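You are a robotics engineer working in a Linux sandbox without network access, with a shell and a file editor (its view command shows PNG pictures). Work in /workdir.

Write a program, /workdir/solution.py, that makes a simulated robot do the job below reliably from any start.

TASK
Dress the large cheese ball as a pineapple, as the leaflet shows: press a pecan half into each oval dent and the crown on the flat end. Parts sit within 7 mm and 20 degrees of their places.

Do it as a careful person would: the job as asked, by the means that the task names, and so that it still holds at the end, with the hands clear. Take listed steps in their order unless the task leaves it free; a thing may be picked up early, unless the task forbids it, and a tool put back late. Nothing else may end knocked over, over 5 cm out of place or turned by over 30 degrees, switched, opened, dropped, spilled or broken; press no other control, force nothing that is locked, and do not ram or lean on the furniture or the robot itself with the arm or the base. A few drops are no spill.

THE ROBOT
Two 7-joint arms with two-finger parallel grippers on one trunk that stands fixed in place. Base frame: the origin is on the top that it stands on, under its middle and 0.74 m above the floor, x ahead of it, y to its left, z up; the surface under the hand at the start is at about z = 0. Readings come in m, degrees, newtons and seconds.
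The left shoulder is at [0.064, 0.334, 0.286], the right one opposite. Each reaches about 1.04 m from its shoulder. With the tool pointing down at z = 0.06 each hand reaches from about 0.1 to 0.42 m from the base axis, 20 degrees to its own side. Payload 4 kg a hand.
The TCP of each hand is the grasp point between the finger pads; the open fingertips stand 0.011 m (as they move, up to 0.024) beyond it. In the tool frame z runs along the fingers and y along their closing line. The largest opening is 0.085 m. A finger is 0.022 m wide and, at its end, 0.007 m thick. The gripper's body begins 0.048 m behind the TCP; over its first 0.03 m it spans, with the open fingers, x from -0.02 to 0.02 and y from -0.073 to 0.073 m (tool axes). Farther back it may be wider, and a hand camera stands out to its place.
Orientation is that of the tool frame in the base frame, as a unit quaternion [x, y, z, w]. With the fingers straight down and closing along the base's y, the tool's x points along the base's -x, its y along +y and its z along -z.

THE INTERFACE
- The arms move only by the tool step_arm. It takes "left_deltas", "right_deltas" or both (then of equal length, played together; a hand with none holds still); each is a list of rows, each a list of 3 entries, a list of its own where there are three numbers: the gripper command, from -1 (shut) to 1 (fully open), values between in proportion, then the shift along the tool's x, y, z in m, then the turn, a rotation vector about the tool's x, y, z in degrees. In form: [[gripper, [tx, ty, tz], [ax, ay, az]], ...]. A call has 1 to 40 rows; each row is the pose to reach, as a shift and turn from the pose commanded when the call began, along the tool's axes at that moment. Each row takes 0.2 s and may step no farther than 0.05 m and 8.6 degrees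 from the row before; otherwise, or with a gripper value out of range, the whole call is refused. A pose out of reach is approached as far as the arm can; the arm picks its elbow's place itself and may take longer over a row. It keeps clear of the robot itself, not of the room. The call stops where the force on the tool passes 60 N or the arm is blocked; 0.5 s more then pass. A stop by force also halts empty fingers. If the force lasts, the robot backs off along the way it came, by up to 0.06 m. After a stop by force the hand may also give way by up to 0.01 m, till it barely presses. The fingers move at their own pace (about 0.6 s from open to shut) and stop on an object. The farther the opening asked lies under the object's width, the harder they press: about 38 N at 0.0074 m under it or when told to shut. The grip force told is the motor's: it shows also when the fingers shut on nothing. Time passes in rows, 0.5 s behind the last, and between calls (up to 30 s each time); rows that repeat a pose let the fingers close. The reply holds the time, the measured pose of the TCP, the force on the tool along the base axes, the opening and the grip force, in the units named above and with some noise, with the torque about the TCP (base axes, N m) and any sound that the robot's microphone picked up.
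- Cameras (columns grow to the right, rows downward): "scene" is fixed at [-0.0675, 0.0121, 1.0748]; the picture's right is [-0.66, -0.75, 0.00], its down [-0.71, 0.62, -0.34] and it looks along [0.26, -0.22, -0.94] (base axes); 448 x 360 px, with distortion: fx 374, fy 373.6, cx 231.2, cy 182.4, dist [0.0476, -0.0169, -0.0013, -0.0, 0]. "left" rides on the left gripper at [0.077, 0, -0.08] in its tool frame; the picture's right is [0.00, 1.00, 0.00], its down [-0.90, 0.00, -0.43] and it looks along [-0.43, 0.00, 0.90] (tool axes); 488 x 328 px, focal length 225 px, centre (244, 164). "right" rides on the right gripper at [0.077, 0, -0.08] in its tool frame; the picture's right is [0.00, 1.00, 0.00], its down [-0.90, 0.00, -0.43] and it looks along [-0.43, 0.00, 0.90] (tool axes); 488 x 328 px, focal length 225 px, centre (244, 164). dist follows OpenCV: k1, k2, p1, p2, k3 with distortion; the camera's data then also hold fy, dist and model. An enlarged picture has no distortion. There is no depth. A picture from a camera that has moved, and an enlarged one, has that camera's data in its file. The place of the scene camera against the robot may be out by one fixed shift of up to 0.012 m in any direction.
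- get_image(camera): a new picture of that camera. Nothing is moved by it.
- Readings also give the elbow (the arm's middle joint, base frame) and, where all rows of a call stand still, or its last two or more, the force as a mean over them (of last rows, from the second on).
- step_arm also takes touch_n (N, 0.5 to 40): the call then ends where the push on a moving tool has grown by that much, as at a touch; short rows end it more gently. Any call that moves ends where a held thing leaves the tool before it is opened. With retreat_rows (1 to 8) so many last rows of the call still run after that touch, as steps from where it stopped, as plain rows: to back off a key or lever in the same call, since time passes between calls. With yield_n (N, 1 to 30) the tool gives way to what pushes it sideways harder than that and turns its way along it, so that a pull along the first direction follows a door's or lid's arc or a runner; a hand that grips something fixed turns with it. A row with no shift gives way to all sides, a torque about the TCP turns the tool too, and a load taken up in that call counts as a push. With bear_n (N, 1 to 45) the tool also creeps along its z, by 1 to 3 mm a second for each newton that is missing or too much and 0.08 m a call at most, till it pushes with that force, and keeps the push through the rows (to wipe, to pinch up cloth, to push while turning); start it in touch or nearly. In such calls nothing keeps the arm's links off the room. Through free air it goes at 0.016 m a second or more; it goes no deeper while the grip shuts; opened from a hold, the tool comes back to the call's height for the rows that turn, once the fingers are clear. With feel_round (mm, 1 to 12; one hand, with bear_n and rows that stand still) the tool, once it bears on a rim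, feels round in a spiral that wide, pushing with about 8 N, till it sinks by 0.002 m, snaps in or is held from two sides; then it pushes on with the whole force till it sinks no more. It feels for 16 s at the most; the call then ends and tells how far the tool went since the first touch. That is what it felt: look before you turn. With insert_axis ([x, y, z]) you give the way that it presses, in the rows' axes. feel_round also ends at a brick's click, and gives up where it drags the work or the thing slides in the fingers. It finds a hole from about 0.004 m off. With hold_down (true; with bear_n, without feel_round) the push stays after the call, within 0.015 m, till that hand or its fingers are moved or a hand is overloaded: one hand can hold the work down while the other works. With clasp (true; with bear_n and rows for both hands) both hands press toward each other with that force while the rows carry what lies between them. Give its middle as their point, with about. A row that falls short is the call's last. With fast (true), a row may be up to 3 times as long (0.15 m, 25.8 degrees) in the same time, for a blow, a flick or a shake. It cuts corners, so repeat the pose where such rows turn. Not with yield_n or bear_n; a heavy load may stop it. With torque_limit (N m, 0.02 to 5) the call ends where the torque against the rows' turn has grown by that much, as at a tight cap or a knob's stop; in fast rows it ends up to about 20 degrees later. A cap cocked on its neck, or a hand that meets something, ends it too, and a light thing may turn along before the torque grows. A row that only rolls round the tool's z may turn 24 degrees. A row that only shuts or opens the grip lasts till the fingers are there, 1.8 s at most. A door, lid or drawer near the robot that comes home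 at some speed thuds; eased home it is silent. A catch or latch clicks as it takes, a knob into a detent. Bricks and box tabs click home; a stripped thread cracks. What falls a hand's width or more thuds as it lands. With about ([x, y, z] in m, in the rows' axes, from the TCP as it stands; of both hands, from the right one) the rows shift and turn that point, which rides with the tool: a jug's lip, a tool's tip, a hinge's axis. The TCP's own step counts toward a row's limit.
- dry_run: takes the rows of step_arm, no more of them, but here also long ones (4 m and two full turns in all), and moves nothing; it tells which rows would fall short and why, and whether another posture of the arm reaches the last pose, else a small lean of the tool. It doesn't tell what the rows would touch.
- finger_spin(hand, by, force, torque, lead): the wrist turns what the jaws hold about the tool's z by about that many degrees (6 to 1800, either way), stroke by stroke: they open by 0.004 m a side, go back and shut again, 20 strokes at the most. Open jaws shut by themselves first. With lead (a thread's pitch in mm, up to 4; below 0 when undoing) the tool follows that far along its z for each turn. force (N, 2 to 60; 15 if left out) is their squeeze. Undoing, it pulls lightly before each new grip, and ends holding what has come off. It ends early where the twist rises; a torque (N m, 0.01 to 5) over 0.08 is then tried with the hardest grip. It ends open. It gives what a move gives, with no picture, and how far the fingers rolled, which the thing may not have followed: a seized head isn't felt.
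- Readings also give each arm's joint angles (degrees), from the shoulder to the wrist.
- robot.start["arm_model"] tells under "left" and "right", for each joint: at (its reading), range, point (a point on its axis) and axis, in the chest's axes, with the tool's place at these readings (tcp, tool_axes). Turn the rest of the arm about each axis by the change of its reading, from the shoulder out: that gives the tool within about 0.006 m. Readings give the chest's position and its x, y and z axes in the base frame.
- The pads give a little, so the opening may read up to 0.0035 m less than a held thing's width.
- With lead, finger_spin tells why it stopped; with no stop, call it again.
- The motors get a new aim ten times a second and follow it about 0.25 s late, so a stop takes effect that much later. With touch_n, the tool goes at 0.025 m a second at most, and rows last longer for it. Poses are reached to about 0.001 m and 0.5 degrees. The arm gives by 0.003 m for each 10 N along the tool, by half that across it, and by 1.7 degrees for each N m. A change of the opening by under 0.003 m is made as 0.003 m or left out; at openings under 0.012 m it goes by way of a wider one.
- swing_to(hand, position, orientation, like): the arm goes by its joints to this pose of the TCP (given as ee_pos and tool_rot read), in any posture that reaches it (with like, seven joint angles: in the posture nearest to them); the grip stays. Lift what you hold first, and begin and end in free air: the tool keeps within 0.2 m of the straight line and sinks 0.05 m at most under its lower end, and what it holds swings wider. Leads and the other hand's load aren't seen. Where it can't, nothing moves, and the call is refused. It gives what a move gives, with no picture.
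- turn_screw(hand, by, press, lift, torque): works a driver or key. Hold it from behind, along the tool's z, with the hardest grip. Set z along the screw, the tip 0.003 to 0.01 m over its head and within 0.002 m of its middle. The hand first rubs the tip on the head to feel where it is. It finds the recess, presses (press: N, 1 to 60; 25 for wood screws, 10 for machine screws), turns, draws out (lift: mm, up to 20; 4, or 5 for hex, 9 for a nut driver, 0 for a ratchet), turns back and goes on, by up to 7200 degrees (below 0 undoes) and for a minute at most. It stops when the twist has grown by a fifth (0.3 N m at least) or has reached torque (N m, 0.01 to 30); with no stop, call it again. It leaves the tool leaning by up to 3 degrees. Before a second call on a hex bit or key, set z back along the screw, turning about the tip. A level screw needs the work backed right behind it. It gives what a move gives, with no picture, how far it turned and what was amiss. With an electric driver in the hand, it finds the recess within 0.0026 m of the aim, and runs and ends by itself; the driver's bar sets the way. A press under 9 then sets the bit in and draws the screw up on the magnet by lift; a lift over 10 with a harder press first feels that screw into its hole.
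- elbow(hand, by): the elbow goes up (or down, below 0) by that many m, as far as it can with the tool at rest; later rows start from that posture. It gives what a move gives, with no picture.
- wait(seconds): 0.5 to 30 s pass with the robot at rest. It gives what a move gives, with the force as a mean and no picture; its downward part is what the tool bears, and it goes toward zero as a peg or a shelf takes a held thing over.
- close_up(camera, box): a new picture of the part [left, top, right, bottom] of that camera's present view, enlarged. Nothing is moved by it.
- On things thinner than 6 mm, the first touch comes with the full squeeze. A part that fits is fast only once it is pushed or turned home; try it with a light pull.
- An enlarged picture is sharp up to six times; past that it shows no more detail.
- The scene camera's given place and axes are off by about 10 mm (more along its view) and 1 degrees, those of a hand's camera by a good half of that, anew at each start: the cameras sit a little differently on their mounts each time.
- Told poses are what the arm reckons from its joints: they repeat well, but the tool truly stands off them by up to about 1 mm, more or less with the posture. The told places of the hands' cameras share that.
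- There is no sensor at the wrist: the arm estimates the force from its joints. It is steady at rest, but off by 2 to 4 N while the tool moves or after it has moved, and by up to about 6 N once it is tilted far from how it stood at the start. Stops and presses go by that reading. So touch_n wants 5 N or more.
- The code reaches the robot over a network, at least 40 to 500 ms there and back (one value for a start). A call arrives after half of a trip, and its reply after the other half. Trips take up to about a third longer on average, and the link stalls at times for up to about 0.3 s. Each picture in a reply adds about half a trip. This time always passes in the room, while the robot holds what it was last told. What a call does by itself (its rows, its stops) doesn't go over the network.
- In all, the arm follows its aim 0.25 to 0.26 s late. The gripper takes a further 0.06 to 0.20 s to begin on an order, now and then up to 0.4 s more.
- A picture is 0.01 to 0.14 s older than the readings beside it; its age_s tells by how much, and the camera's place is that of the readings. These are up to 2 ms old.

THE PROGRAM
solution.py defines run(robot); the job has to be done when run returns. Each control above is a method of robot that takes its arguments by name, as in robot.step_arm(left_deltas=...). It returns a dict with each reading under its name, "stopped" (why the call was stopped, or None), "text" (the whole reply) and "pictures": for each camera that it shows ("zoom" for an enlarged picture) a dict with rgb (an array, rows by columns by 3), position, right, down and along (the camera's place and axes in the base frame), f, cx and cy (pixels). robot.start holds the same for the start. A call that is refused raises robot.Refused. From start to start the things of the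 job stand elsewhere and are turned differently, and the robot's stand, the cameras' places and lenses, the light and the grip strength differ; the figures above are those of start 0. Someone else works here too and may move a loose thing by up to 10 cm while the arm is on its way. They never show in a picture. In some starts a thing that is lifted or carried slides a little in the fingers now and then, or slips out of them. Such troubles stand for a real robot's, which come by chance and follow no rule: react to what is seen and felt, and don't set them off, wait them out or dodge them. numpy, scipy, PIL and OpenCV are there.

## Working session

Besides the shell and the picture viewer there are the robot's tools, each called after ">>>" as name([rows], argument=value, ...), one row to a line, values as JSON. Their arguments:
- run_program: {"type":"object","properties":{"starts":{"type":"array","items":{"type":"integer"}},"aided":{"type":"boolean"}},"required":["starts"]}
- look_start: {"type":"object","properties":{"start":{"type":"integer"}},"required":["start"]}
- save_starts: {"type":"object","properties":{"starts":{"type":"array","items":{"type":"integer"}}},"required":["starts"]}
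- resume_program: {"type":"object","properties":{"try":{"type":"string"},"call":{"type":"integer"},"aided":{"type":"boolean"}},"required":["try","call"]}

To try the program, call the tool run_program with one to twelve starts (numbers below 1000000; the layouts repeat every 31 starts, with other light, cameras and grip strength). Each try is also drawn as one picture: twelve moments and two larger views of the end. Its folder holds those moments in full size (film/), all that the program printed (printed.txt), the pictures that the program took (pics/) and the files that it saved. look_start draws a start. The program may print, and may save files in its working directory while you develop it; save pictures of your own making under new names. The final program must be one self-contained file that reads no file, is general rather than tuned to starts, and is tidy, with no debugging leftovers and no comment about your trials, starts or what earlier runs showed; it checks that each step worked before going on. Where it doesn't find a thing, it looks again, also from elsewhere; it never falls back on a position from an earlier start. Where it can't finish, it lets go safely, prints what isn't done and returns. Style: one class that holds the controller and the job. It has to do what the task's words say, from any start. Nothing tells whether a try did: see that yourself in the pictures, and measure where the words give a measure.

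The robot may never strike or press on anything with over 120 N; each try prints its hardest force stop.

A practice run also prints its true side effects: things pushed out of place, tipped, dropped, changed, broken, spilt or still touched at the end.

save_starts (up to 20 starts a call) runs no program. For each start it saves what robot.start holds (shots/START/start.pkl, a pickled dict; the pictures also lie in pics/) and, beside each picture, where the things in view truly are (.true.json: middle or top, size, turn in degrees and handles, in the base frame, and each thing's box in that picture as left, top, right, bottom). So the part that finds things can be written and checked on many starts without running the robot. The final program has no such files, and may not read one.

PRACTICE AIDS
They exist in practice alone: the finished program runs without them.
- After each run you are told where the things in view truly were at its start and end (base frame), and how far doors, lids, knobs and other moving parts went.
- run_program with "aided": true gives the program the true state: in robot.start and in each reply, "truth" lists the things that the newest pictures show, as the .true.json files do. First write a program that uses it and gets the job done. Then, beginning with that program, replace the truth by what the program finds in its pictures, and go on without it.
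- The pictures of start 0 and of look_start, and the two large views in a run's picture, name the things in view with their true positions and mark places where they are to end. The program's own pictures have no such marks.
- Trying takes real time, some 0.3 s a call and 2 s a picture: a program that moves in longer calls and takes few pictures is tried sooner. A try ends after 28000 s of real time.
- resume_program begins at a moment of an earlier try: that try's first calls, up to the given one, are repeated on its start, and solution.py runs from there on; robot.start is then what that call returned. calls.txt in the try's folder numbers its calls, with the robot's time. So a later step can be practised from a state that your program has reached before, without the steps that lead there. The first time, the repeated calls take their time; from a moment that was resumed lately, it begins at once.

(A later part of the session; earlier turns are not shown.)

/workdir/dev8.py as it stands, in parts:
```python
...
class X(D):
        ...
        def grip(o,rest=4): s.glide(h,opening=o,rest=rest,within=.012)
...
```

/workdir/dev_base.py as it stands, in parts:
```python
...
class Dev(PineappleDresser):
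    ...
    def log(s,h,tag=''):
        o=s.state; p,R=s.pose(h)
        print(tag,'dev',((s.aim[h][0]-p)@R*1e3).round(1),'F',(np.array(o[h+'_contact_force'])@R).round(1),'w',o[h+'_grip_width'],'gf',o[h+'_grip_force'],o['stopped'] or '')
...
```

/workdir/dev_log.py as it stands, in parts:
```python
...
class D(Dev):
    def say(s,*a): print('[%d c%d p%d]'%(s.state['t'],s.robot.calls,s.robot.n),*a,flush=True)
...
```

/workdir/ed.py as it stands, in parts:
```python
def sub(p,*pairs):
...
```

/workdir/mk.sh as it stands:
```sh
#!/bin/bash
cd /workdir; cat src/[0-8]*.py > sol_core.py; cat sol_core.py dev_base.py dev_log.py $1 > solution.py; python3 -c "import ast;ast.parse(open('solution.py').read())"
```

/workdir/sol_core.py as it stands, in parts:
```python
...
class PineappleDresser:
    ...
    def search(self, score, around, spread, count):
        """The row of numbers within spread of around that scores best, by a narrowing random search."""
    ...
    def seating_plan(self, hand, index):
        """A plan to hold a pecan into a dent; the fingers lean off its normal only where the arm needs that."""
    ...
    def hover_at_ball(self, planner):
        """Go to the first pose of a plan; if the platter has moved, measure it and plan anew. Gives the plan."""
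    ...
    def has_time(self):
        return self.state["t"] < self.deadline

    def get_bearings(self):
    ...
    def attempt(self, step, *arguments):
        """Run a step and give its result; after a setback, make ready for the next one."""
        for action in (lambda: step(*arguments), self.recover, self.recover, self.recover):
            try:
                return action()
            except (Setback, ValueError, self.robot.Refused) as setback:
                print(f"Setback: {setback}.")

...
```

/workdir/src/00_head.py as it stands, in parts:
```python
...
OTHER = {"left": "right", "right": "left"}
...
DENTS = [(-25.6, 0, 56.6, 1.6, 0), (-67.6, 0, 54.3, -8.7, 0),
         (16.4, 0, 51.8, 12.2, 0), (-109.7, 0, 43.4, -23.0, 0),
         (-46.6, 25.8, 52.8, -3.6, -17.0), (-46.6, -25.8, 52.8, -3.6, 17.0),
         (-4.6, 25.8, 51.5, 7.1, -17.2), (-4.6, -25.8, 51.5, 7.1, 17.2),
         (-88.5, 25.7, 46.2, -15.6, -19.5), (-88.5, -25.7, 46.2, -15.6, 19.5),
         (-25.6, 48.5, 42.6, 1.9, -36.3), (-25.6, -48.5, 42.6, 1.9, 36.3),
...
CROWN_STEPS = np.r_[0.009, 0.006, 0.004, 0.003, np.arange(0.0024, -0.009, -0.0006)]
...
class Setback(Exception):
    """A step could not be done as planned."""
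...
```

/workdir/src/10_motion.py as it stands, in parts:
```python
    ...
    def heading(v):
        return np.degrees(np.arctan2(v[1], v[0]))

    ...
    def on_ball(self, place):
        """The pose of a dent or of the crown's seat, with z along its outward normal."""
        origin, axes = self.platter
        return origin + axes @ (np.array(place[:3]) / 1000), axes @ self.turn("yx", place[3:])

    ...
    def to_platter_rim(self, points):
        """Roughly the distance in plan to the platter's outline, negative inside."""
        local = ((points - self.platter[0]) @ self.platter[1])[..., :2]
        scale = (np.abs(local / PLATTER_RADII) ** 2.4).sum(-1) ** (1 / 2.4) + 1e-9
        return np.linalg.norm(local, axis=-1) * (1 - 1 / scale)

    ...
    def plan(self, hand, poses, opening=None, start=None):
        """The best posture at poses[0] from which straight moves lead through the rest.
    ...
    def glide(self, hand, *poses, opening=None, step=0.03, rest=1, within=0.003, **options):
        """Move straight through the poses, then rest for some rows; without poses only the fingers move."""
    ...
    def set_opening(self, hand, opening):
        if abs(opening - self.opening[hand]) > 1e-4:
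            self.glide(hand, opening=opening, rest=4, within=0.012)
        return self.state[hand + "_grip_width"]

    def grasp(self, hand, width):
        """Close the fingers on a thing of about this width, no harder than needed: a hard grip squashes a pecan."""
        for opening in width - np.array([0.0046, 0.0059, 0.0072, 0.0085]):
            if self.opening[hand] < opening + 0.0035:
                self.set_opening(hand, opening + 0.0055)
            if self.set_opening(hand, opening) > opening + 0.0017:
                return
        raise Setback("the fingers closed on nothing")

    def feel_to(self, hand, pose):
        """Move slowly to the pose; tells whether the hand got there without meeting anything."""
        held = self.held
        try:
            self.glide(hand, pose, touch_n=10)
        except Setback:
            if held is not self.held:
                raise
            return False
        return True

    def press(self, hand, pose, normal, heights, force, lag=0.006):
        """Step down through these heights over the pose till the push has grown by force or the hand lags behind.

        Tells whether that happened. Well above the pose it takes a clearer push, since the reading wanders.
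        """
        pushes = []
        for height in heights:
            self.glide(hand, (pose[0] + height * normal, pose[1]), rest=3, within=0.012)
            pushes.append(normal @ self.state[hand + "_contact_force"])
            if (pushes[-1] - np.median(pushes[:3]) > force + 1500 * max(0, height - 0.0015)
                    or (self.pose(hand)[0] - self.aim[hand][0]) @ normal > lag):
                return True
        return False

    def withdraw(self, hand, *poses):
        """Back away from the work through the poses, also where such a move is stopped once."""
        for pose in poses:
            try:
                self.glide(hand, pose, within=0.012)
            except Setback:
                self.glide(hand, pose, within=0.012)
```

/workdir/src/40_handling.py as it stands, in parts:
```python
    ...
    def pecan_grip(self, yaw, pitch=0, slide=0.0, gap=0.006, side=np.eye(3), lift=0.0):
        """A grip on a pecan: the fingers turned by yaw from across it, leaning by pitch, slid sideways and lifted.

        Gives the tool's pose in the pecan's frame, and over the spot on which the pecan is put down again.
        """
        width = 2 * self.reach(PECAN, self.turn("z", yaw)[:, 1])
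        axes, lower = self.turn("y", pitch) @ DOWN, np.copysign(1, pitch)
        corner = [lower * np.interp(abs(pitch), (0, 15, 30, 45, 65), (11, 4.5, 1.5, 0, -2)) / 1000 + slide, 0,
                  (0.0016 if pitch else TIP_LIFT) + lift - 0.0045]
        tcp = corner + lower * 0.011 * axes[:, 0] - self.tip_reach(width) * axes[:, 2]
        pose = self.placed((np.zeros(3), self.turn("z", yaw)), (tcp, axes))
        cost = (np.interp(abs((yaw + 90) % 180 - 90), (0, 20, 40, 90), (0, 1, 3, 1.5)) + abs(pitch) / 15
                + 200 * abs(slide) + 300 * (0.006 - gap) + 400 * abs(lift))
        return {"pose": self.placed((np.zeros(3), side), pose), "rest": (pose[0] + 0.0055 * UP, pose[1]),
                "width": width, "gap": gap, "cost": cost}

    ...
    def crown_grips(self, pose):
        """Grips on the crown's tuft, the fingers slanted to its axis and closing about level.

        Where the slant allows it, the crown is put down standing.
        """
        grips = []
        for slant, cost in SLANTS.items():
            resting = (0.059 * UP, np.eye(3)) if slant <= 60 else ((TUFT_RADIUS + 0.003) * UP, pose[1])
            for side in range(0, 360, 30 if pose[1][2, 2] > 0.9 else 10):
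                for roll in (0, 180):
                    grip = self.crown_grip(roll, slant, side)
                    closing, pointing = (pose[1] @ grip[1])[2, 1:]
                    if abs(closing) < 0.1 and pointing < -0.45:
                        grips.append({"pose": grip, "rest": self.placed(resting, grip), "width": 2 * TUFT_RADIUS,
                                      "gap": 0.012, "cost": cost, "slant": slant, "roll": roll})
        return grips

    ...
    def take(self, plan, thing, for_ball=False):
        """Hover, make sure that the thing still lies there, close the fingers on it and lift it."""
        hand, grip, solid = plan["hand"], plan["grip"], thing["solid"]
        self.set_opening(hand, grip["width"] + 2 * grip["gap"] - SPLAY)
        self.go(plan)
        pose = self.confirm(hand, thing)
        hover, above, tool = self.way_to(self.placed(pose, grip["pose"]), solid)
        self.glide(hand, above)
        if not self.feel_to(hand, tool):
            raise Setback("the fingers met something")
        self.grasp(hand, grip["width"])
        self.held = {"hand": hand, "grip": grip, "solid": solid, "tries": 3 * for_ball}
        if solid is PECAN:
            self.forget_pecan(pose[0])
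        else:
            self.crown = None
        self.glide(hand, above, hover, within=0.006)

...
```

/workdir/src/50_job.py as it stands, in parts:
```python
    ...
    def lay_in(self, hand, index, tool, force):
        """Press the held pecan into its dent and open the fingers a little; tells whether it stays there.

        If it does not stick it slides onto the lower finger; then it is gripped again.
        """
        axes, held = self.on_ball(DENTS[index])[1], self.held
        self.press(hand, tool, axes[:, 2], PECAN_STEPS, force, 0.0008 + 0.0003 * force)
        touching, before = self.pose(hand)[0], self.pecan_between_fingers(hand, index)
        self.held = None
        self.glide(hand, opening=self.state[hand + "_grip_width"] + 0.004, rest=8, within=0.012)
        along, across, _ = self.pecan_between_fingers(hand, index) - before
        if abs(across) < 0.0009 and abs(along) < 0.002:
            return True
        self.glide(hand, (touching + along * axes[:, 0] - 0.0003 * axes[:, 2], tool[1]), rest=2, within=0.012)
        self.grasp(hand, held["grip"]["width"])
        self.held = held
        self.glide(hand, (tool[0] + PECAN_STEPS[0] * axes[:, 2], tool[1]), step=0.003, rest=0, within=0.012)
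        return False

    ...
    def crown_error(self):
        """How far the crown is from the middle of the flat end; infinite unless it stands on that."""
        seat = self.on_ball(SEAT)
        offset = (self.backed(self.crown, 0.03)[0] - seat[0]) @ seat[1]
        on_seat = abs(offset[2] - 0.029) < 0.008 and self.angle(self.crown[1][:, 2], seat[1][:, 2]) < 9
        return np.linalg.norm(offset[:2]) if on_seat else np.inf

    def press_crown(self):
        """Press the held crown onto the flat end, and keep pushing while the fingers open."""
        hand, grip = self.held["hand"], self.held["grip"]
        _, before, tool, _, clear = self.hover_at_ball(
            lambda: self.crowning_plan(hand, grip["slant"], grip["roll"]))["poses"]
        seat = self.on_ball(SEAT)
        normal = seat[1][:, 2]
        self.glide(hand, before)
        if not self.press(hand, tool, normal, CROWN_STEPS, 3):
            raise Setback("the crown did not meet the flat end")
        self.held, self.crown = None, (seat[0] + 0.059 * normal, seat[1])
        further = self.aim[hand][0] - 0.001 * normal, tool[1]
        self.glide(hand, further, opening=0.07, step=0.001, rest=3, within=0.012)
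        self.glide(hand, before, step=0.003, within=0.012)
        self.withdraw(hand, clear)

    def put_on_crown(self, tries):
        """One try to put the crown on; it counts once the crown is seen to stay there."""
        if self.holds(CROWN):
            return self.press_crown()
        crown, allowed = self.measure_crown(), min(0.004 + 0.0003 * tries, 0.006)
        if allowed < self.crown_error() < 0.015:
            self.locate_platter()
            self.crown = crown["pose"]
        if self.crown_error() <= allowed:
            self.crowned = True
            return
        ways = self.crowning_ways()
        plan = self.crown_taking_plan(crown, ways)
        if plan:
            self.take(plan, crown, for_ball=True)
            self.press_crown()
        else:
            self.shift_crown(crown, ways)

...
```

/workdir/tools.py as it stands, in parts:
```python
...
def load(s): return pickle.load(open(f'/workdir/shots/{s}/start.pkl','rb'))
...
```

```bash
cd /workdir && cat tools.py; ls runs | tail -70 | tr '\n' ' '; python3 - <<'E'
import pickle,glob,numpy as np
seen=set()
for d in sorted(glob.glob('runs/05[1-6]_start*')):
    for f in sorted(glob.glob(d+'/v*.pkl')):
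        v=pickle.load(open(f,'rb')); T=v['truth'] or []
        b=[t for t in T if t['name']=='large cheese ball']
        if not b: continue
        b=b[0]; a=np.radians(b['yaw']); R=np.array([[np.cos(a),-np.sin(a),0],[np.sin(a),np.cos(a),0],[0,0,1]])
        for t in T:
            if t['name']=='pecan half':
                p=(np.array(t['centre'])-np.r_[b['centre'][:2],0])@R*1e3
                if p[2]<35 and (abs(p[0]/180)**2.4+abs(p[1]/100)**2.4)<1.1:
                    k=(d,int(p[0]//6),int(p[1]//6))
                    if k not in seen:
                        seen.add(k); print(d[5:],f[-7:-4],p.round(0),'yaw',(t['yaw']-b['yaw']+90)%180-90,'tilt',t['tilt'],t.get('size'))
E
```

```text
import pickle, json, numpy as np, cv2
def load(s): return pickle.load(open(f'/workdir/shots/{s}/start.pkl','rb'))
def truth(s):
    out=[]
    for c in ('scene','left','right'):
        for t in json.load(open(f'/workdir/shots/{s}/pics/000_{c}.true.json'))['things']:
            if not any(o['name']==t['name'] and o['centre']==t['centre'] for o in out): out.append(t)
    return out
def save(name,rgb): cv2.imwrite(name,cv2.cvtColor(rgb,cv2.COLOR_RGB2BGR))
def sheet(ims,cols):
    h=max(i.shape[0] for i in ims); w=max(i.shape[1] for i in ims)
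    rows=(len(ims)+cols-1)//cols
    o=np.zeros((rows*h,cols*w,3),np.uint8)
    for k,i in enumerate(ims): o[k//cols*h:k//cols*h+i.shape[0],k%cols*w:k%cols*w+i.shape[1]]=i
    return o
import os,glob
def rd(run,n):
    d=glob.glob(f'/workdir/runs/{run:03d}_*')[0] if isinstance(run,int) else run
    return pickle.load(open(f'{d}/{n}.pkl','rb'))[0]
def show(run,names,cols=3,out='v/a.png',scale=1):
    ims=[]
    for n in names:
        try: im=rd(run,n)['rgb'].copy()
        except FileNotFoundError: continue
        if scale!=1: im=cv2.resize(im,None,fx=scale,fy=scale,interpolation=cv2.INTER_CUBIC)
        cv2.putText(im,n,(5,20),0,0.6,(255,0,0),2); ims.append(im)
    save(out,sheet(ims,cols))
class Plot:
    def __init__(s,xr,yr,w=800,h=800,step=(.1,.1)):
        s.xr,s.yr,s.w,s.h=xr,yr,w,h; s.im=np.full((h,w,3),255,np.uint8)
        for x in np.arange(np.ceil(xr[0]/step[0])*step[0],xr[1],step[0]):
            u=s.px(x,0)[0]; cv2.line(s.im,(u,0),(u,h),(225,225,225)); cv2.putText(s.im,'%g'%round(x,3),(u-10,h-4),0,.35,(0,0,0))
        for y in np.arange(np.ceil(yr[0]/step[1])*step[1],yr[1],step[1]):
            v=s.px(0,y)[1]; cv2.line(s.im,(0,v),(w,v),(225,225,225)); cv2.putText(s.im,'%g'%round(y,3),(2,v),0,.35,(0,0,0))
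    def px(s,x,y): return int((x-s.xr[0])/(s.xr[1]-s.xr[0])*s.w),int((s.yr[1]-y)/(s.yr[1]-s.yr[0])*s.h)
    def dot(s,x,y,c,r=2): cv2.circle(s.im,s.px(x,y),r,c,-1)
    def line(s,xs,ys,c): cv2.polylines(s.im,[np.array([s.px(x,y) for x,y in zip(xs,ys)])],False,c,1)
def vp(run,n):
    d=glob.glob(f'/workdir/runs/{run}')[0]; o=pickle.load(open(f'{d}/v{n:03d}.pkl','rb'))
    o['pic']['rgb']=cv2.imdecode(o['pic']['rgb'],1); return o
def vshow(run,ns,cols=4,out='v/a.png',scale=1):
    ims=[]
    for n in ns:
        try: im=vp(run,n)['pic']['rgb'].copy()
        except FileNotFoundError: continue
        if scale!=1: im=cv2.resize(im,None,fx=scale,fy=scale,interpolation=cv2.INTER_AREA)
        cv2.putText(im,str(n),(5,20),0,0.6,(255,0,0),2); ims.append(im)
    save(out,sheet(ims,cols))
044_start1 044_start2 044_start7 045_start0 045_start1 045_start3 045_start5 045_start7 045_start9 046_start0 046_start1 046_start12 046_start5 046_start7 046_start9 047_start7 048_start7 049_start7 050_start0 050_start1 050_start5 050_start7 050_start9 051_start0 051_start13 051_start2 051_start26 052_start1 052_start13 052_start26 053_start10 053_start13 053_start21 053_start25 053_start26 053_start28 053_start4 053_start5 054_start0 054_start10 054_start13 054_start21 054_start25 054_start26 054_start28 054_start5 054_start7 054_start9 055_start0 055_start1 055_start11 055_start12 055_start14 055_start26 055_start28 055_start3 055_start6 055_start7 055_start8 055_start9 056_start0 056_start11 056_start13 056_start14 056_start26 056_start3 056_start6 056_start7 056_start8 056_start9 051_start0 106 [-27.  86.  15.] yaw 21.0 tilt 152 [0.03, 0.018, 0.009]
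051_start0 118 [-21.  73.  17.] yaw 3.0 tilt 76 [0.03, 0.018, 0.009]
051_start0 162 [-26.  70.  33.] yaw -6.0 tilt 38 [0.03, 0.018, 0.009]
051_start0 179 [-30.  74.  28.] yaw -4.0 tilt 20 [0.03, 0.018, 0.009]
051_start0 511 [-31.  75.  27.] yaw -4.0 tilt 15 [0.03, 0.018, 0.009]
051_start13 103 [-18. -87.  15.] yaw -3.0 tilt 150 [0.03, 0.018, 0.009]
051_start13 166 [-71. -81.  15.] yaw -4.0 tilt 155 [0.03, 0.018, 0.009]
051_start13 188 [-71. -76.  16.] yaw -17.0 tilt 90 [0.03, 0.018, 0.009]
051_start13 415 [-112.  -63.   15.] yaw -27.0 tilt 90 [0.03, 0.018, 0.009]
051_start13 415 [-73. -76.  16.] yaw -17.0 tilt 90 [0.03, 0.018, 0.009]
051_start13 435 [-107.   61.   16.] yaw 28.0 tilt 90 [0.03, 0.018, 0.009]
051_start13 435 [-72.  81.  15.] yaw 10.0 tilt 152 [0.03, 0.018, 0.009]
051_start13 435 [-149.    1.   23.] yaw 0.0 tilt 57 [0.03, 0.018, 0.009]
051_start13 435 [-28.  85.  15.] yaw 19.0 tilt 154 [0.03, 0.018, 0.009]
051_start13 441 [-108.   60.   16.] yaw 29.0 tilt 90 [0.03, 0.018, 0.009]
051_start13 441 [-31. -86.  15.] yaw 1.0 tilt 155 [0.03, 0.018, 0.009]
051_start13 441 [ 16. -82.  15.] yaw 6.0 tilt 90 [0.03, 0.018, 0.009]
051_start2 116 [-18.  80.  13.] yaw 0.0 tilt 180 [0.03, 0.018, 0.009]
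051_start2 150 [-19.  80.  13.] yaw 1.0 tilt 180 [0.03, 0.018, 0.009]
051_start2 176 [-41.  83.  17.] yaw 36.0 tilt 140 [0.03, 0.018, 0.009]
051_start2 219 [-21.  76.  27.] yaw 20.0 tilt 41 [0.03, 0.018, 0.009]
051_start2 509 [-43.  83.  17.] yaw 40.0 tilt 146 [0.03, 0.018, 0.009]
051_start26 172 [ -4. -90.  16.] yaw -36.0 tilt 150 [0.03, 0.018, 0.009]
051_start26 184 [-24. -78.  17.] yaw 13.0 tilt 90 [0.03, 0.018, 0.009]
051_start26 206 [-27. -69.  32.] yaw 6.0 tilt 56 [0.03, 0.018, 0.009]
051_start26 224 [-28. -73.  30.] yaw 12.0 tilt 44 [0.03, 0.018, 0.009]
051_start26 224 [-29.  79.  13.] yaw 4.0 tilt 180 [0.03, 0.018, 0.009]
051_start26 224 [-23. -84.  17.] yaw 21.0 tilt 97 [0.03, 0.018, 0.009]
051_start26 224 [  3. -91.  16.] yaw -33.0 tilt 149 [0.03, 0.018, 0.009]
051_start26 224 [-112.   65.   14.] yaw 31.0 tilt 163 [0.03, 0.018, 0.009]
051_start26 278 [-149.   -4.   23.] yaw 0.0 tilt 57 [0.03, 0.018, 0.009]
051_start26 278 [-23. -85.  17.] yaw 19.0 tilt 110 [0.03, 0.018, 0.009]
051_start26 309 [-30.  80.  13.] yaw 0.0 tilt 180 [0.03, 0.018, 0.009]
051_start26 309 [  8. -88.  15.] yaw -17.0 tilt 146 [0.03, 0.018, 0.009]
051_start26 330 [-23. -68.  34.] yaw 1.0 tilt 34 [0.03, 0.018, 0.009]
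051_start26 330 [-82.  74.  13.] yaw 14.0 tilt 172 [0.03, 0.018, 0.009]
051_start26 566 [-22. -73.  32.] yaw 3.0 tilt 23 [0.03, 0.018, 0.009]
051_start26 575 [ -8. -75.  22.] yaw 10.0 tilt 50 [0.03, 0.018, 0.009]
051_start26 575 [ 20. -72.  13.] yaw 7.0 tilt 0 [0.03, 0.018, 0.009]
051_start26 585 [ 20. -72.  13.] yaw 7.0 tilt 0 [0.03, 0.018, 0.009]
053_start13 056 [-25. -88.  15.] yaw 3.0 tilt 149 [0.03, 0.018, 0.009]
053_start28 058 [-33.  87.  15.] yaw 12.0 tilt 149 [0.03, 0.018, 0.009]
053_start28 058 [-24. -87.  15.] yaw 13.0 tilt 151 [0.03, 0.018, 0.009]
053_start5 060 [-29.  88.  15.] yaw 12.0 tilt 148 [0.03, 0.018, 0.009]
```

```bash
cd /workdir && python3 - <<'E'
import re,glob
rows=[]
for f in sorted(glob.glob('runs/05[3-6]_start*/log.txt')):
    L=open(f).read().split('\n'); last=None; first=True
    for l in L:
        if ' take ' in l: first=True
        if '   press ' in l: last=l
        m=re.search(r'lay_in (\d+) (\w+) (.*) w',l)
        if m and last and int(m.group(1))>=10:
            pr=re.findall(r'(-?\d+\.\d):(-?\d+\.\d)',last)
            rows.append((f[5:16],first,m.group(2),float(pr[-1][0]),float(pr[-1][1]),' '.join(':'.join(p) for p in pr[-4:]),m.group(3))); first=False
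for r in sorted(rows,key=lambda r:(not r[1],r[3])):
    if r[0].startswith('056') : print(*r)
import numpy as np
for first in (True,False):
  for lo,hi in ((-9,-1),(-1,-.5),(-.5,0),(0,.5),(.5,1),(1,9)):
    x=[r[2] for r in rows if r[1]==first and lo<=r[3]<hi]
    print(first,lo,hi,{k:x.count(k) for k in set(x)})
E
```

```text
056_start11 True True -1.3 2.6 -0.0:-0.7 -1.4:0.6 -1.4:0.8 -1.3:2.6 [-2.2  1.7] [-2.3  1.5]
056_start13 True True -1.1 2.7 -0.6:0.4 -1.0:0.5 -1.1:2.2 -1.1:2.7 [-2.9  1.2] [-2.7  1.6]
056_start0/ True False -0.7 4.7 -0.4:0.2 -0.5:2.5 -0.6:2.5 -0.7:4.7 [0.9 1.4] [1.3 3.7]
056_start26 True True -0.7 5.6 1.1:0.7 -0.1:0.6 -0.1:0.6 -0.7:5.6 [ 1.9 -1.7] [ 1.8 -1.9]
056_start9/ True False -0.7 0.6 -0.1:-3.1 -0.7:-0.5 -0.7:-0.7 -0.7:0.6 [2. 3.] [1.5 4.4]
056_start26 True True -0.6 4.2 0.8:1.5 -0.4:1.9 -0.4:2.0 -0.6:4.2 [ 0.5 -1.2] [ 0.3 -1.4]
056_start6/ True True -0.6 3.1 0.7:-0.3 -0.3:0.4 -0.4:0.3 -0.6:3.1 [1.9 1.3] [1.3 1.8]
056_start14 True True -0.5 3.1 1.3:-0.5 -0.2:0.5 -0.0:0.5 -0.5:3.1 [3.  2.2] [4.  2.4]
056_start13 True True -0.3 1.5 0.0:-1.7 -0.0:-1.5 -0.3:1.7 -0.3:1.5 [-2.7  2.4] [-2.9  2.9]
056_start8/ True True -0.3 2.7 0.4:0.0 -0.1:-0.5 -0.3:1.4 -0.3:2.7 [3.3 1.9] [2.6 1.9]
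056_start0/ True True -0.2 4.5 1.0:-0.2 -0.2:-0.3 -0.1:-0.3 -0.2:4.5 [-1.9 -1.1] [-1.7 -1.2]
056_start14 True True -0.2 3.0 0.0:-0.6 0.1:-0.6 -0.2:2.2 -0.2:3.0 [ 3.6 -2. ] [ 3.9 -2. ]
056_start6/ True True -0.2 3.8 1.2:0.1 0.7:0.6 -0.2:1.8 -0.2:3.8 [-0.2  3.2] [-0.6  3.2]
056_start8/ True False -0.2 2.6 0.7:-0.8 0.2:-0.2 -0.1:1.6 -0.2:2.6 [2.2 1.2] [0.7 2.9]
056_start8/ True True -0.2 3.3 1.1:-0.1 -0.0:-0.0 -0.2:1.8 -0.2:3.3 [2.5 2.1] [2.2 1.8]
056_start9/ True True -0.2 3.0 0.0:-0.3 -0.2:0.8 -0.2:2.0 -0.2:3.0 [-1.7 -0.2] [-1.9 -0.2]
056_start13 True True -0.1 3.2 -0.0:0.6 -0.0:0.2 -0.1:2.3 -0.1:3.2 [ 2.5 -1.2] [ 2.4 -1.1]
056_start14 True False -0.1 4.3 0.7:0.2 -0.1:1.7 -0.2:1.9 -0.1:4.3 [-1.2 -0.2] [-1.8 -2.2]
056_start3/ True True -0.1 3.7 1.2:0.1 0.5:0.1 0.0:0.6 -0.1:3.7 [-1.6  1.9] [-1.3  1.9]
056_start3/ True True -0.1 3.0 1.1:-0.4 -0.0:-0.0 -0.1:-0.4 -0.1:3.0 [ 0.3 -1.3] [ 0.1 -0.9]
056_start6/ True True -0.1 2.4 0.3:-0.3 -0.1:-1.4 -0.2:1.7 -0.1:2.4 [-2.6 -1.4] [-2.6 -1.4]
056_start9/ True True -0.1 3.6 1.3:-0.5 0.1:0.3 0.0:0.5 -0.1:3.6 [-1.8 -0.4] [-1.7 -0.7]
056_start11 True None -0.0 2.8 1.3:0.2 0.7:-0.8 0.6:-0.8 -0.0:2.8 [-2.   1.6] [-3.1  4.6]
056_start13 True False -0.0 2.9 0.6:-0.5 -0.1:1.7 -0.1:1.9 -0.0:2.9 [ 2.5 -1.7] [ 0.3 -3.1]
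056_start14 True True -0.0 2.5 0.5:0.1 0.2:1.0 0.2:1.4 -0.0:2.5 [2.5 2.2] [2.  2.4]
056_start3/ True False 0.0 3.3 0.9:0.4 0.6:-0.0 0.1:1.3 0.0:3.3 [-0.1  2.6] [-0.   4.1]
056_start11 True True 0.1 2.6 1.7:-0.1 0.4:0.0 0.1:1.4 0.1:2.6 [-1.   2.1] [-0.4  1.9]
056_start7/ True True 0.1 2.7 1.7:0.7 0.4:0.6 0.3:0.7 0.1:2.7 [ 1.8 -0.3] [ 1.9 -0.3]
056_start3/ True True 0.2 3.5 1.5:-0.1 0.3:0.4 0.3:1.3 0.2:3.5 [ 1.6 -1.5] [ 1.8 -2.1]
056_start7/ True True 0.2 3.4 0.9:-0.1 0.9:-0.2 0.3:1.8 0.2:3.4 [3.8 2.8] [3.9 3.1]
056_start7/ True True 0.2 3.1 1.0:0.9 1.0:0.9 0.2:2.4 0.2:3.1 [ 2.1 -0.1] [ 2.6 -0.6]
056_start8/ True True 0.2 3.3 1.6:0.7 0.8:0.5 0.2:-0.1 0.2:3.3 [-2.3 -1.2] [-2.2 -1.2]
056_start0/ True True 0.3 4.3 0.9:0.2 0.3:1.4 0.3:1.8 0.3:4.3 [-0.3  1.9] [-0.   1.7]
056_start6/ True True 0.3 3.8 1.2:-0.3 0.4:2.0 0.4:2.1 0.3:3.8 [-2.3 -1.3] [-2.2 -1.4]
056_start7/ True False 0.3 3.1 2.1:0.2 1.3:1.3 0.6:1.6 0.3:3.1 [-1.2  0.1] [-2.1  2.6]
056_start11 True False 0.4 4.5 0.7:0.4 0.7:0.4 0.4:2.0 0.4:4.5 [ 0.3 -1.4] [ 0.3 -3.5]
056_start9/ True True 0.5 4.7 2.4:1.4 1.4:1.6 1.4:1.7 0.5:4.7 [0.7 2.8] [1.1 2.6]
056_start26 True True 1.0 3.4 1.8:0.1 1.7:0.1 1.2:0.4 1.0:3.4 [-2.2  1.6] [-1.9  1.8]
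056_start26 True True 1.0 3.4 2.0:-0.1 1.3:-0.2 1.0:1.2 1.0:3.4 [0.1 1.7] [0.2 1.7]
056_start0/ True True 1.1 2.9 2.2:0.2 1.1:-0.0 1.0:2.3 1.1:2.9 [-0.7 -1.7] [-0.7 -2.1]
056_start8/ True False 1.2 3.1 4.7:0.0 3.4:0.6 2.3:2.3 1.2:3.1 [-0.6 -0.4] [ 0.3 -2.1]
056_start9/ False True -0.9 4.0 -0.0:2.0 -0.5:0.9 -0.9:1.8 -0.9:4.0 [2.1 2.9] [0.8 3.1]
056_start13 False True -0.5 2.8 1.2:1.4 -0.5:0.9 -0.5:0.8 -0.5:2.8 [-0.4 -1.7] [-0.4 -1.9]
056_start14 False True -0.4 3.5 0.1:-0.1 -0.3:0.4 -0.3:0.8 -0.4:3.5 [-1.2 -0.2] [-1.2 -0.5]
056_start7/ False True -0.3 4.3 0.2:0.0 0.1:0.0 -0.4:1.5 -0.3:4.3 [-3.3  0.2] [-3.1  0.5]
056_start0/ False True -0.2 3.7 0.8:-0.1 0.3:0.8 -0.3:1.7 -0.2:3.7 [1.9 1.5] [0.9 1.8]
056_start3/ False True -0.2 2.5 0.1:0.5 0.1:0.4 -0.2:2.4 -0.2:2.5 [-0.5  2.6] [-0.7  2.8]
056_start7/ False False -0.0 4.0 1.8:0.8 0.1:0.8 0.1:0.7 -0.0:4.0 [-3.   0.8] [-3.7  1.9]
056_start11 False True 0.6 3.0 1.4:1.0 1.4:1.1 0.4:1.2 0.6:3.0 [ 0.4 -2. ] [ 0.2 -2.6]
056_start8/ False True 0.8 3.0 2.5:-0.1 1.1:-0.0 1.1:-0.1 0.8:3.0 [ 0.5 -0.8] [ 1.2 -1.2]
056_start8/ False False 1.4 2.8 4.3:1.3 2.9:1.9 1.8:2.3 1.4:2.8 [-1.   0.8] [-0.9  2.4]
056_start8/ False None 1.8 2.7 4.9:0.0 4.4:0.9 2.7:2.9 1.8:2.7 [-1.2  2. ] [-1.7  6.9]
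True -9 -1 {'True': 2, 'False': 1}
True -1 -0.5 {'True': 14, 'False': 7}
True -0.5 0 {'True': 36, 'False': 14}
True 0 0.5 {'True': 38, 'None': 1, 'False': 9}
True 0.5 1 {'True': 5, 'False': 5}
True 1 9 {'True': 7, 'False': 1}
False -9 -1 {'True': 5, 'None': 1, 'False': 12}
False -1 -0.5 {'True': 6, 'False': 4}
False -0.5 0 {'True': 11, 'False': 3}
False 0 0.5 {'True': 6, 'False': 4}
False 0.5 1 {'True': 6}
False 1 9 {'None': 1, 'False': 1}
```

```bash
cd /workdir && python3 - <<'E'
import re,glob,numpy as np
for f in sorted(glob.glob('runs/056_start*/log.txt')):
    out=[];prev=None;sl=None
    for l in open(f):
        m=re.search(r'PRESS_CROWN variant (\d) slant (\d+)',l)
        if m: sl=m.group(2)
        m=re.search(r'crown error ([\d.]+) TRUE \(array\(\[(.*)\]\), (\d+)',l)
        if m and l!=prev:
            v=[float(x) for x in m.group(2).split(',')]
            out.append('s%s %s(%d,%d)'%(sl,m.group(1),v[0],v[1])); prev=l
    print(f[9:16],' '.join(out))
E
```

```text
start0/ s15 2.6(-1,-1) s15 2.7(-5,0) s60 1.4(-1,1) s15 1.5(-3,-1) s45 1.2(-1,0) s15 0.4(-3,-1) s15 2.5(-5,-1)
start11 s15 1.1(0,1) s15 1.1(-1,1) s15 1.8(-2,1) s15 1.5(-2,1) s15 0.4(-1,0) s15 1.1(-2,0) s15 2.3(-2,0) s15 1.3(-1,0) s15 1.8(-1,1)
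start13 s60 0.7(-2,-1) s90 0.1(1,-1) s60 0.5(1,1) s60 1.1(2,0) s60 0.9(0,3)
start14 s0 1.4(0,0) s15 1.1(0,1) s30 1.0(0,1)
start26 s30 0.9(-1,2) s60 1.5(1,0) s30 1.9(3,1) s60 3.3(1,1) s60 1.2(1,1) s30 2.2(0,2) s30 4.0(2,0)
start3/ s0 2.9(0,-1) s60 0.8(-2,-1) s0 2.2(1,-2) s0 0.4(-1,-1) s0 0.7(0,-1) s0 0.8(-2,-1)
start6/ s15 0.6(-1,-1) s30 1.0(-2,2) s15 1.1(-2,2) s15 0.9(-2,3) s15 1.9(-4,2) s15 1.5(-3,2) s15 0.9(-2,2)
start7/ s0 1.7(1,0) s15 0.4(1,1) s15 0.4(1,0) s15 1.2(1,0) s15 0.3(2,1) s15 0.5(2,1) s15 0.6(1,1) s45 0.2(-2,2)
start8/ s15 3.5(0,0) s0 2.4(3,-1) s30 0.5(2,-2) s15 0.9(2,-2) s0 1.8(3,-1) s0 1.6(2,-1) s0 3.0(0,0) s0 4.7(0,0) s0 7.1(-5,-1) s0 1.0(2,-2) s0 2.3(3,-3)
start9/ s0 1.3(-2,-1) s0 2.5(1,-1) s0 1.8(-2,-1) s0 0.6(-2,-1) s0 2.0(-2,0) s0 3.1(2,-1) s15 1.1(-2,-2)
```

```bash
cd /workdir && cp -r src src_056 && python3 - <<'E'
from ed import sub
sub('src/10_motion.py',
(("    def grasp(self, hand, width):","    def feel_to("),'''    def grasp(self, hand, grip):
        """Close the fingers no harder than needed: a hard grip squashes a pecan, and jolts the ball in pressing."""
        for opening in grip["width"] - grip["squeeze"] - 0.0009 * np.arange(5):
            if self.opening[hand] < opening + 0.0035:
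                self.set_opening(hand, opening + 0.0055)
            if self.set_opening(hand, opening) > opening + 0.0012 and self.state[hand + "_grip_force"] > 4.2:
                return
        raise Setback("the fingers closed on nothing")

'''),
("np.median(pushes[:3])","np.median(pushes)"))
sub('src/40_handling.py',
('"width": width, "gap": gap, "cost": cost}','"width": width, "squeeze": 0.0046, "gap": gap, "cost": cost}'),
('''"gap": 0.012, "cost": cost, "slant": slant, "roll": roll})''','''"squeeze": 0.0028, "gap": 0.012, "cost": cost, "slant": slant, "roll": roll})'''),
('self.grasp(hand, grip["width"])','self.grasp(hand, grip)'))
sub('src/50_job.py',
('self.grasp(hand, held["grip"]["width"])','self.grasp(hand, held["grip"])'),
('''        if not self.press(hand, tool, normal, CROWN_STEPS, 3):
            raise Setback("the crown did not meet the flat end")
''','''        self.press(hand, tool, normal, CROWN_STEPS, 3)
'''),
('if allowed < self.crown_error() < 0.015:','if self.crown_error() < 0.015:'))
E
grep -n "def grasp" -A12 src/10_motion.py; cat ed.py
```

```text
462:    def grasp(self, hand, grip):
463-        """Close the fingers no harder than needed: a hard grip squashes a pecan, and jolts the ball in pressing."""
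464-        for opening in grip["width"] - grip["squeeze"] - 0.0009 * np.arange(5):
465-            if self.opening[hand] < opening + 0.0035:
466-                self.set_opening(hand, opening + 0.0055)
467-            if self.set_opening(hand, opening) > opening + 0.0012 and self.state[hand + "_grip_force"] > 4.2:
468-                return
469-        raise Setback("the fingers closed on nothing")
470-
471-    def feel_to(self, hand, pose):
472-        """Move slowly to the pose; tells whether the hand got there without meeting anything."""
473-        held = self.held
474-        try:
def sub(p,*pairs):
    s=open(p).read()
    for a,b in pairs:
        if isinstance(a,tuple):
            i=s.index(a[0]); j=s.index(a[1],i); s=s[:i]+b+s[j:]
        else:
            assert s.count(a)==1,(p,a,s.count(a)); s=s.replace(a,b)
    open(p,'w').write(s)
```

```bash
cd /workdir && cat > dev13.py <<'E'
class E(D):
    ban=None; drop=False
    def take_note(s,view):
        super().take_note(view); s.filter()
    def filter(s):
        if s.ban is not None: s.pecans=[p for p in s.pecans if all(np.linalg.norm((p-b)[:2])>.022 for b in s.ban)]
    def choose_pecan(s,index,hands):
        if s.ban is not None and s.pecans and min(map(s.tries_at,s.pecans))<=2: return min(s.pecans,key=s.tries_at)
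        return super().choose_pecan(index,hands)
    def seat_pecan(s,index):
        if not s.drop: return super().seat_pecan(index)
        hand=s.held['hand']; plan=s.hover_at_ball(lambda: s.seating_plan(hand,index)); hover,tool=plan['poses']
        A=s.on_ball(DENTS[index])[1]; r=s.rng
        s.glide(hand,(tool[0]+A@[r.uniform(-.004,.004),-np.sign(A[2,1])*r.uniform(0,.004),.004],tool[1]))
        s.held=None; s.set_opening(hand,.032); s.withdraw(hand,hover); s.drop=False
    def alltruth(s):
        T=[]
        for cam in ('scene',s.active,OTHER[s.active]):
            s.robot.get_image(camera=cam); T+=s.robot.truth or []
        return T
    def mon(s,tag):
        T=s.alltruth(); P={tuple(t['centre']):t for t in T if t['name']=='pecan half'}
        out=''
        for c,t in P.items():
            c=np.array(c)
            if s.to_platter_rim(c)<0:
                p=(c-s.platter[0])@s.platter[1]*1e3
                out+=' | %s yaw %d tilt %d'%(p.round(0),(t['yaw']-s.heading(s.platter[1][:,0])+90)%180-90,t['tilt'])
        s.say('MON',tag,out); return [np.array(c) for c in P]
def run(robot):
    so=sys.stdout; sys.stdout=open('log.txt','w'); t0=time.time(); s=E(robot); s.deadline=1100
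    s.rng=np.random.default_rng(int(abs(robot.start['left_ee_pos'][0])*1e5))
    try:
        s.get_bearings(); s.attempt(s.calibrate)
        for index in s.rng.permutation([10,11,12,13]):
            index=int(index)
            if s.state['t']>800: break
            s.drop=True; s.ban=None
            for _ in range(6):
                if s.drop: s.attempt(s.fill_dent,index)
            P=s.mon('dropped %d'%index); keep=list(s.pecans)
            s.ban=[p for p in P+keep if s.to_platter_rim(p)>0]; s.filter(); t1=s.state['t']
            s.attempt(s.recover)
            for k in range(8):
                if index not in s.filled and s.has_time(): s.attempt(s.fill_dent,index)
            s.say('EPISODE',index,index in s.filled,'%.0f'%(s.state['t']-t1)); s.mon('end'); s.pecans+=keep; s.ban=None
            s.attempt(s.holds,None)
    except Exception: traceback.print_exc(file=sys.stdout); traceback.print_exc(file=so)
    s.say('end real',time.time()-t0,'cpu',time.process_time()); sys.stdout.close(); sys.stdout=so
E
./mk.sh dev13.py
```

```text
(no output)
```

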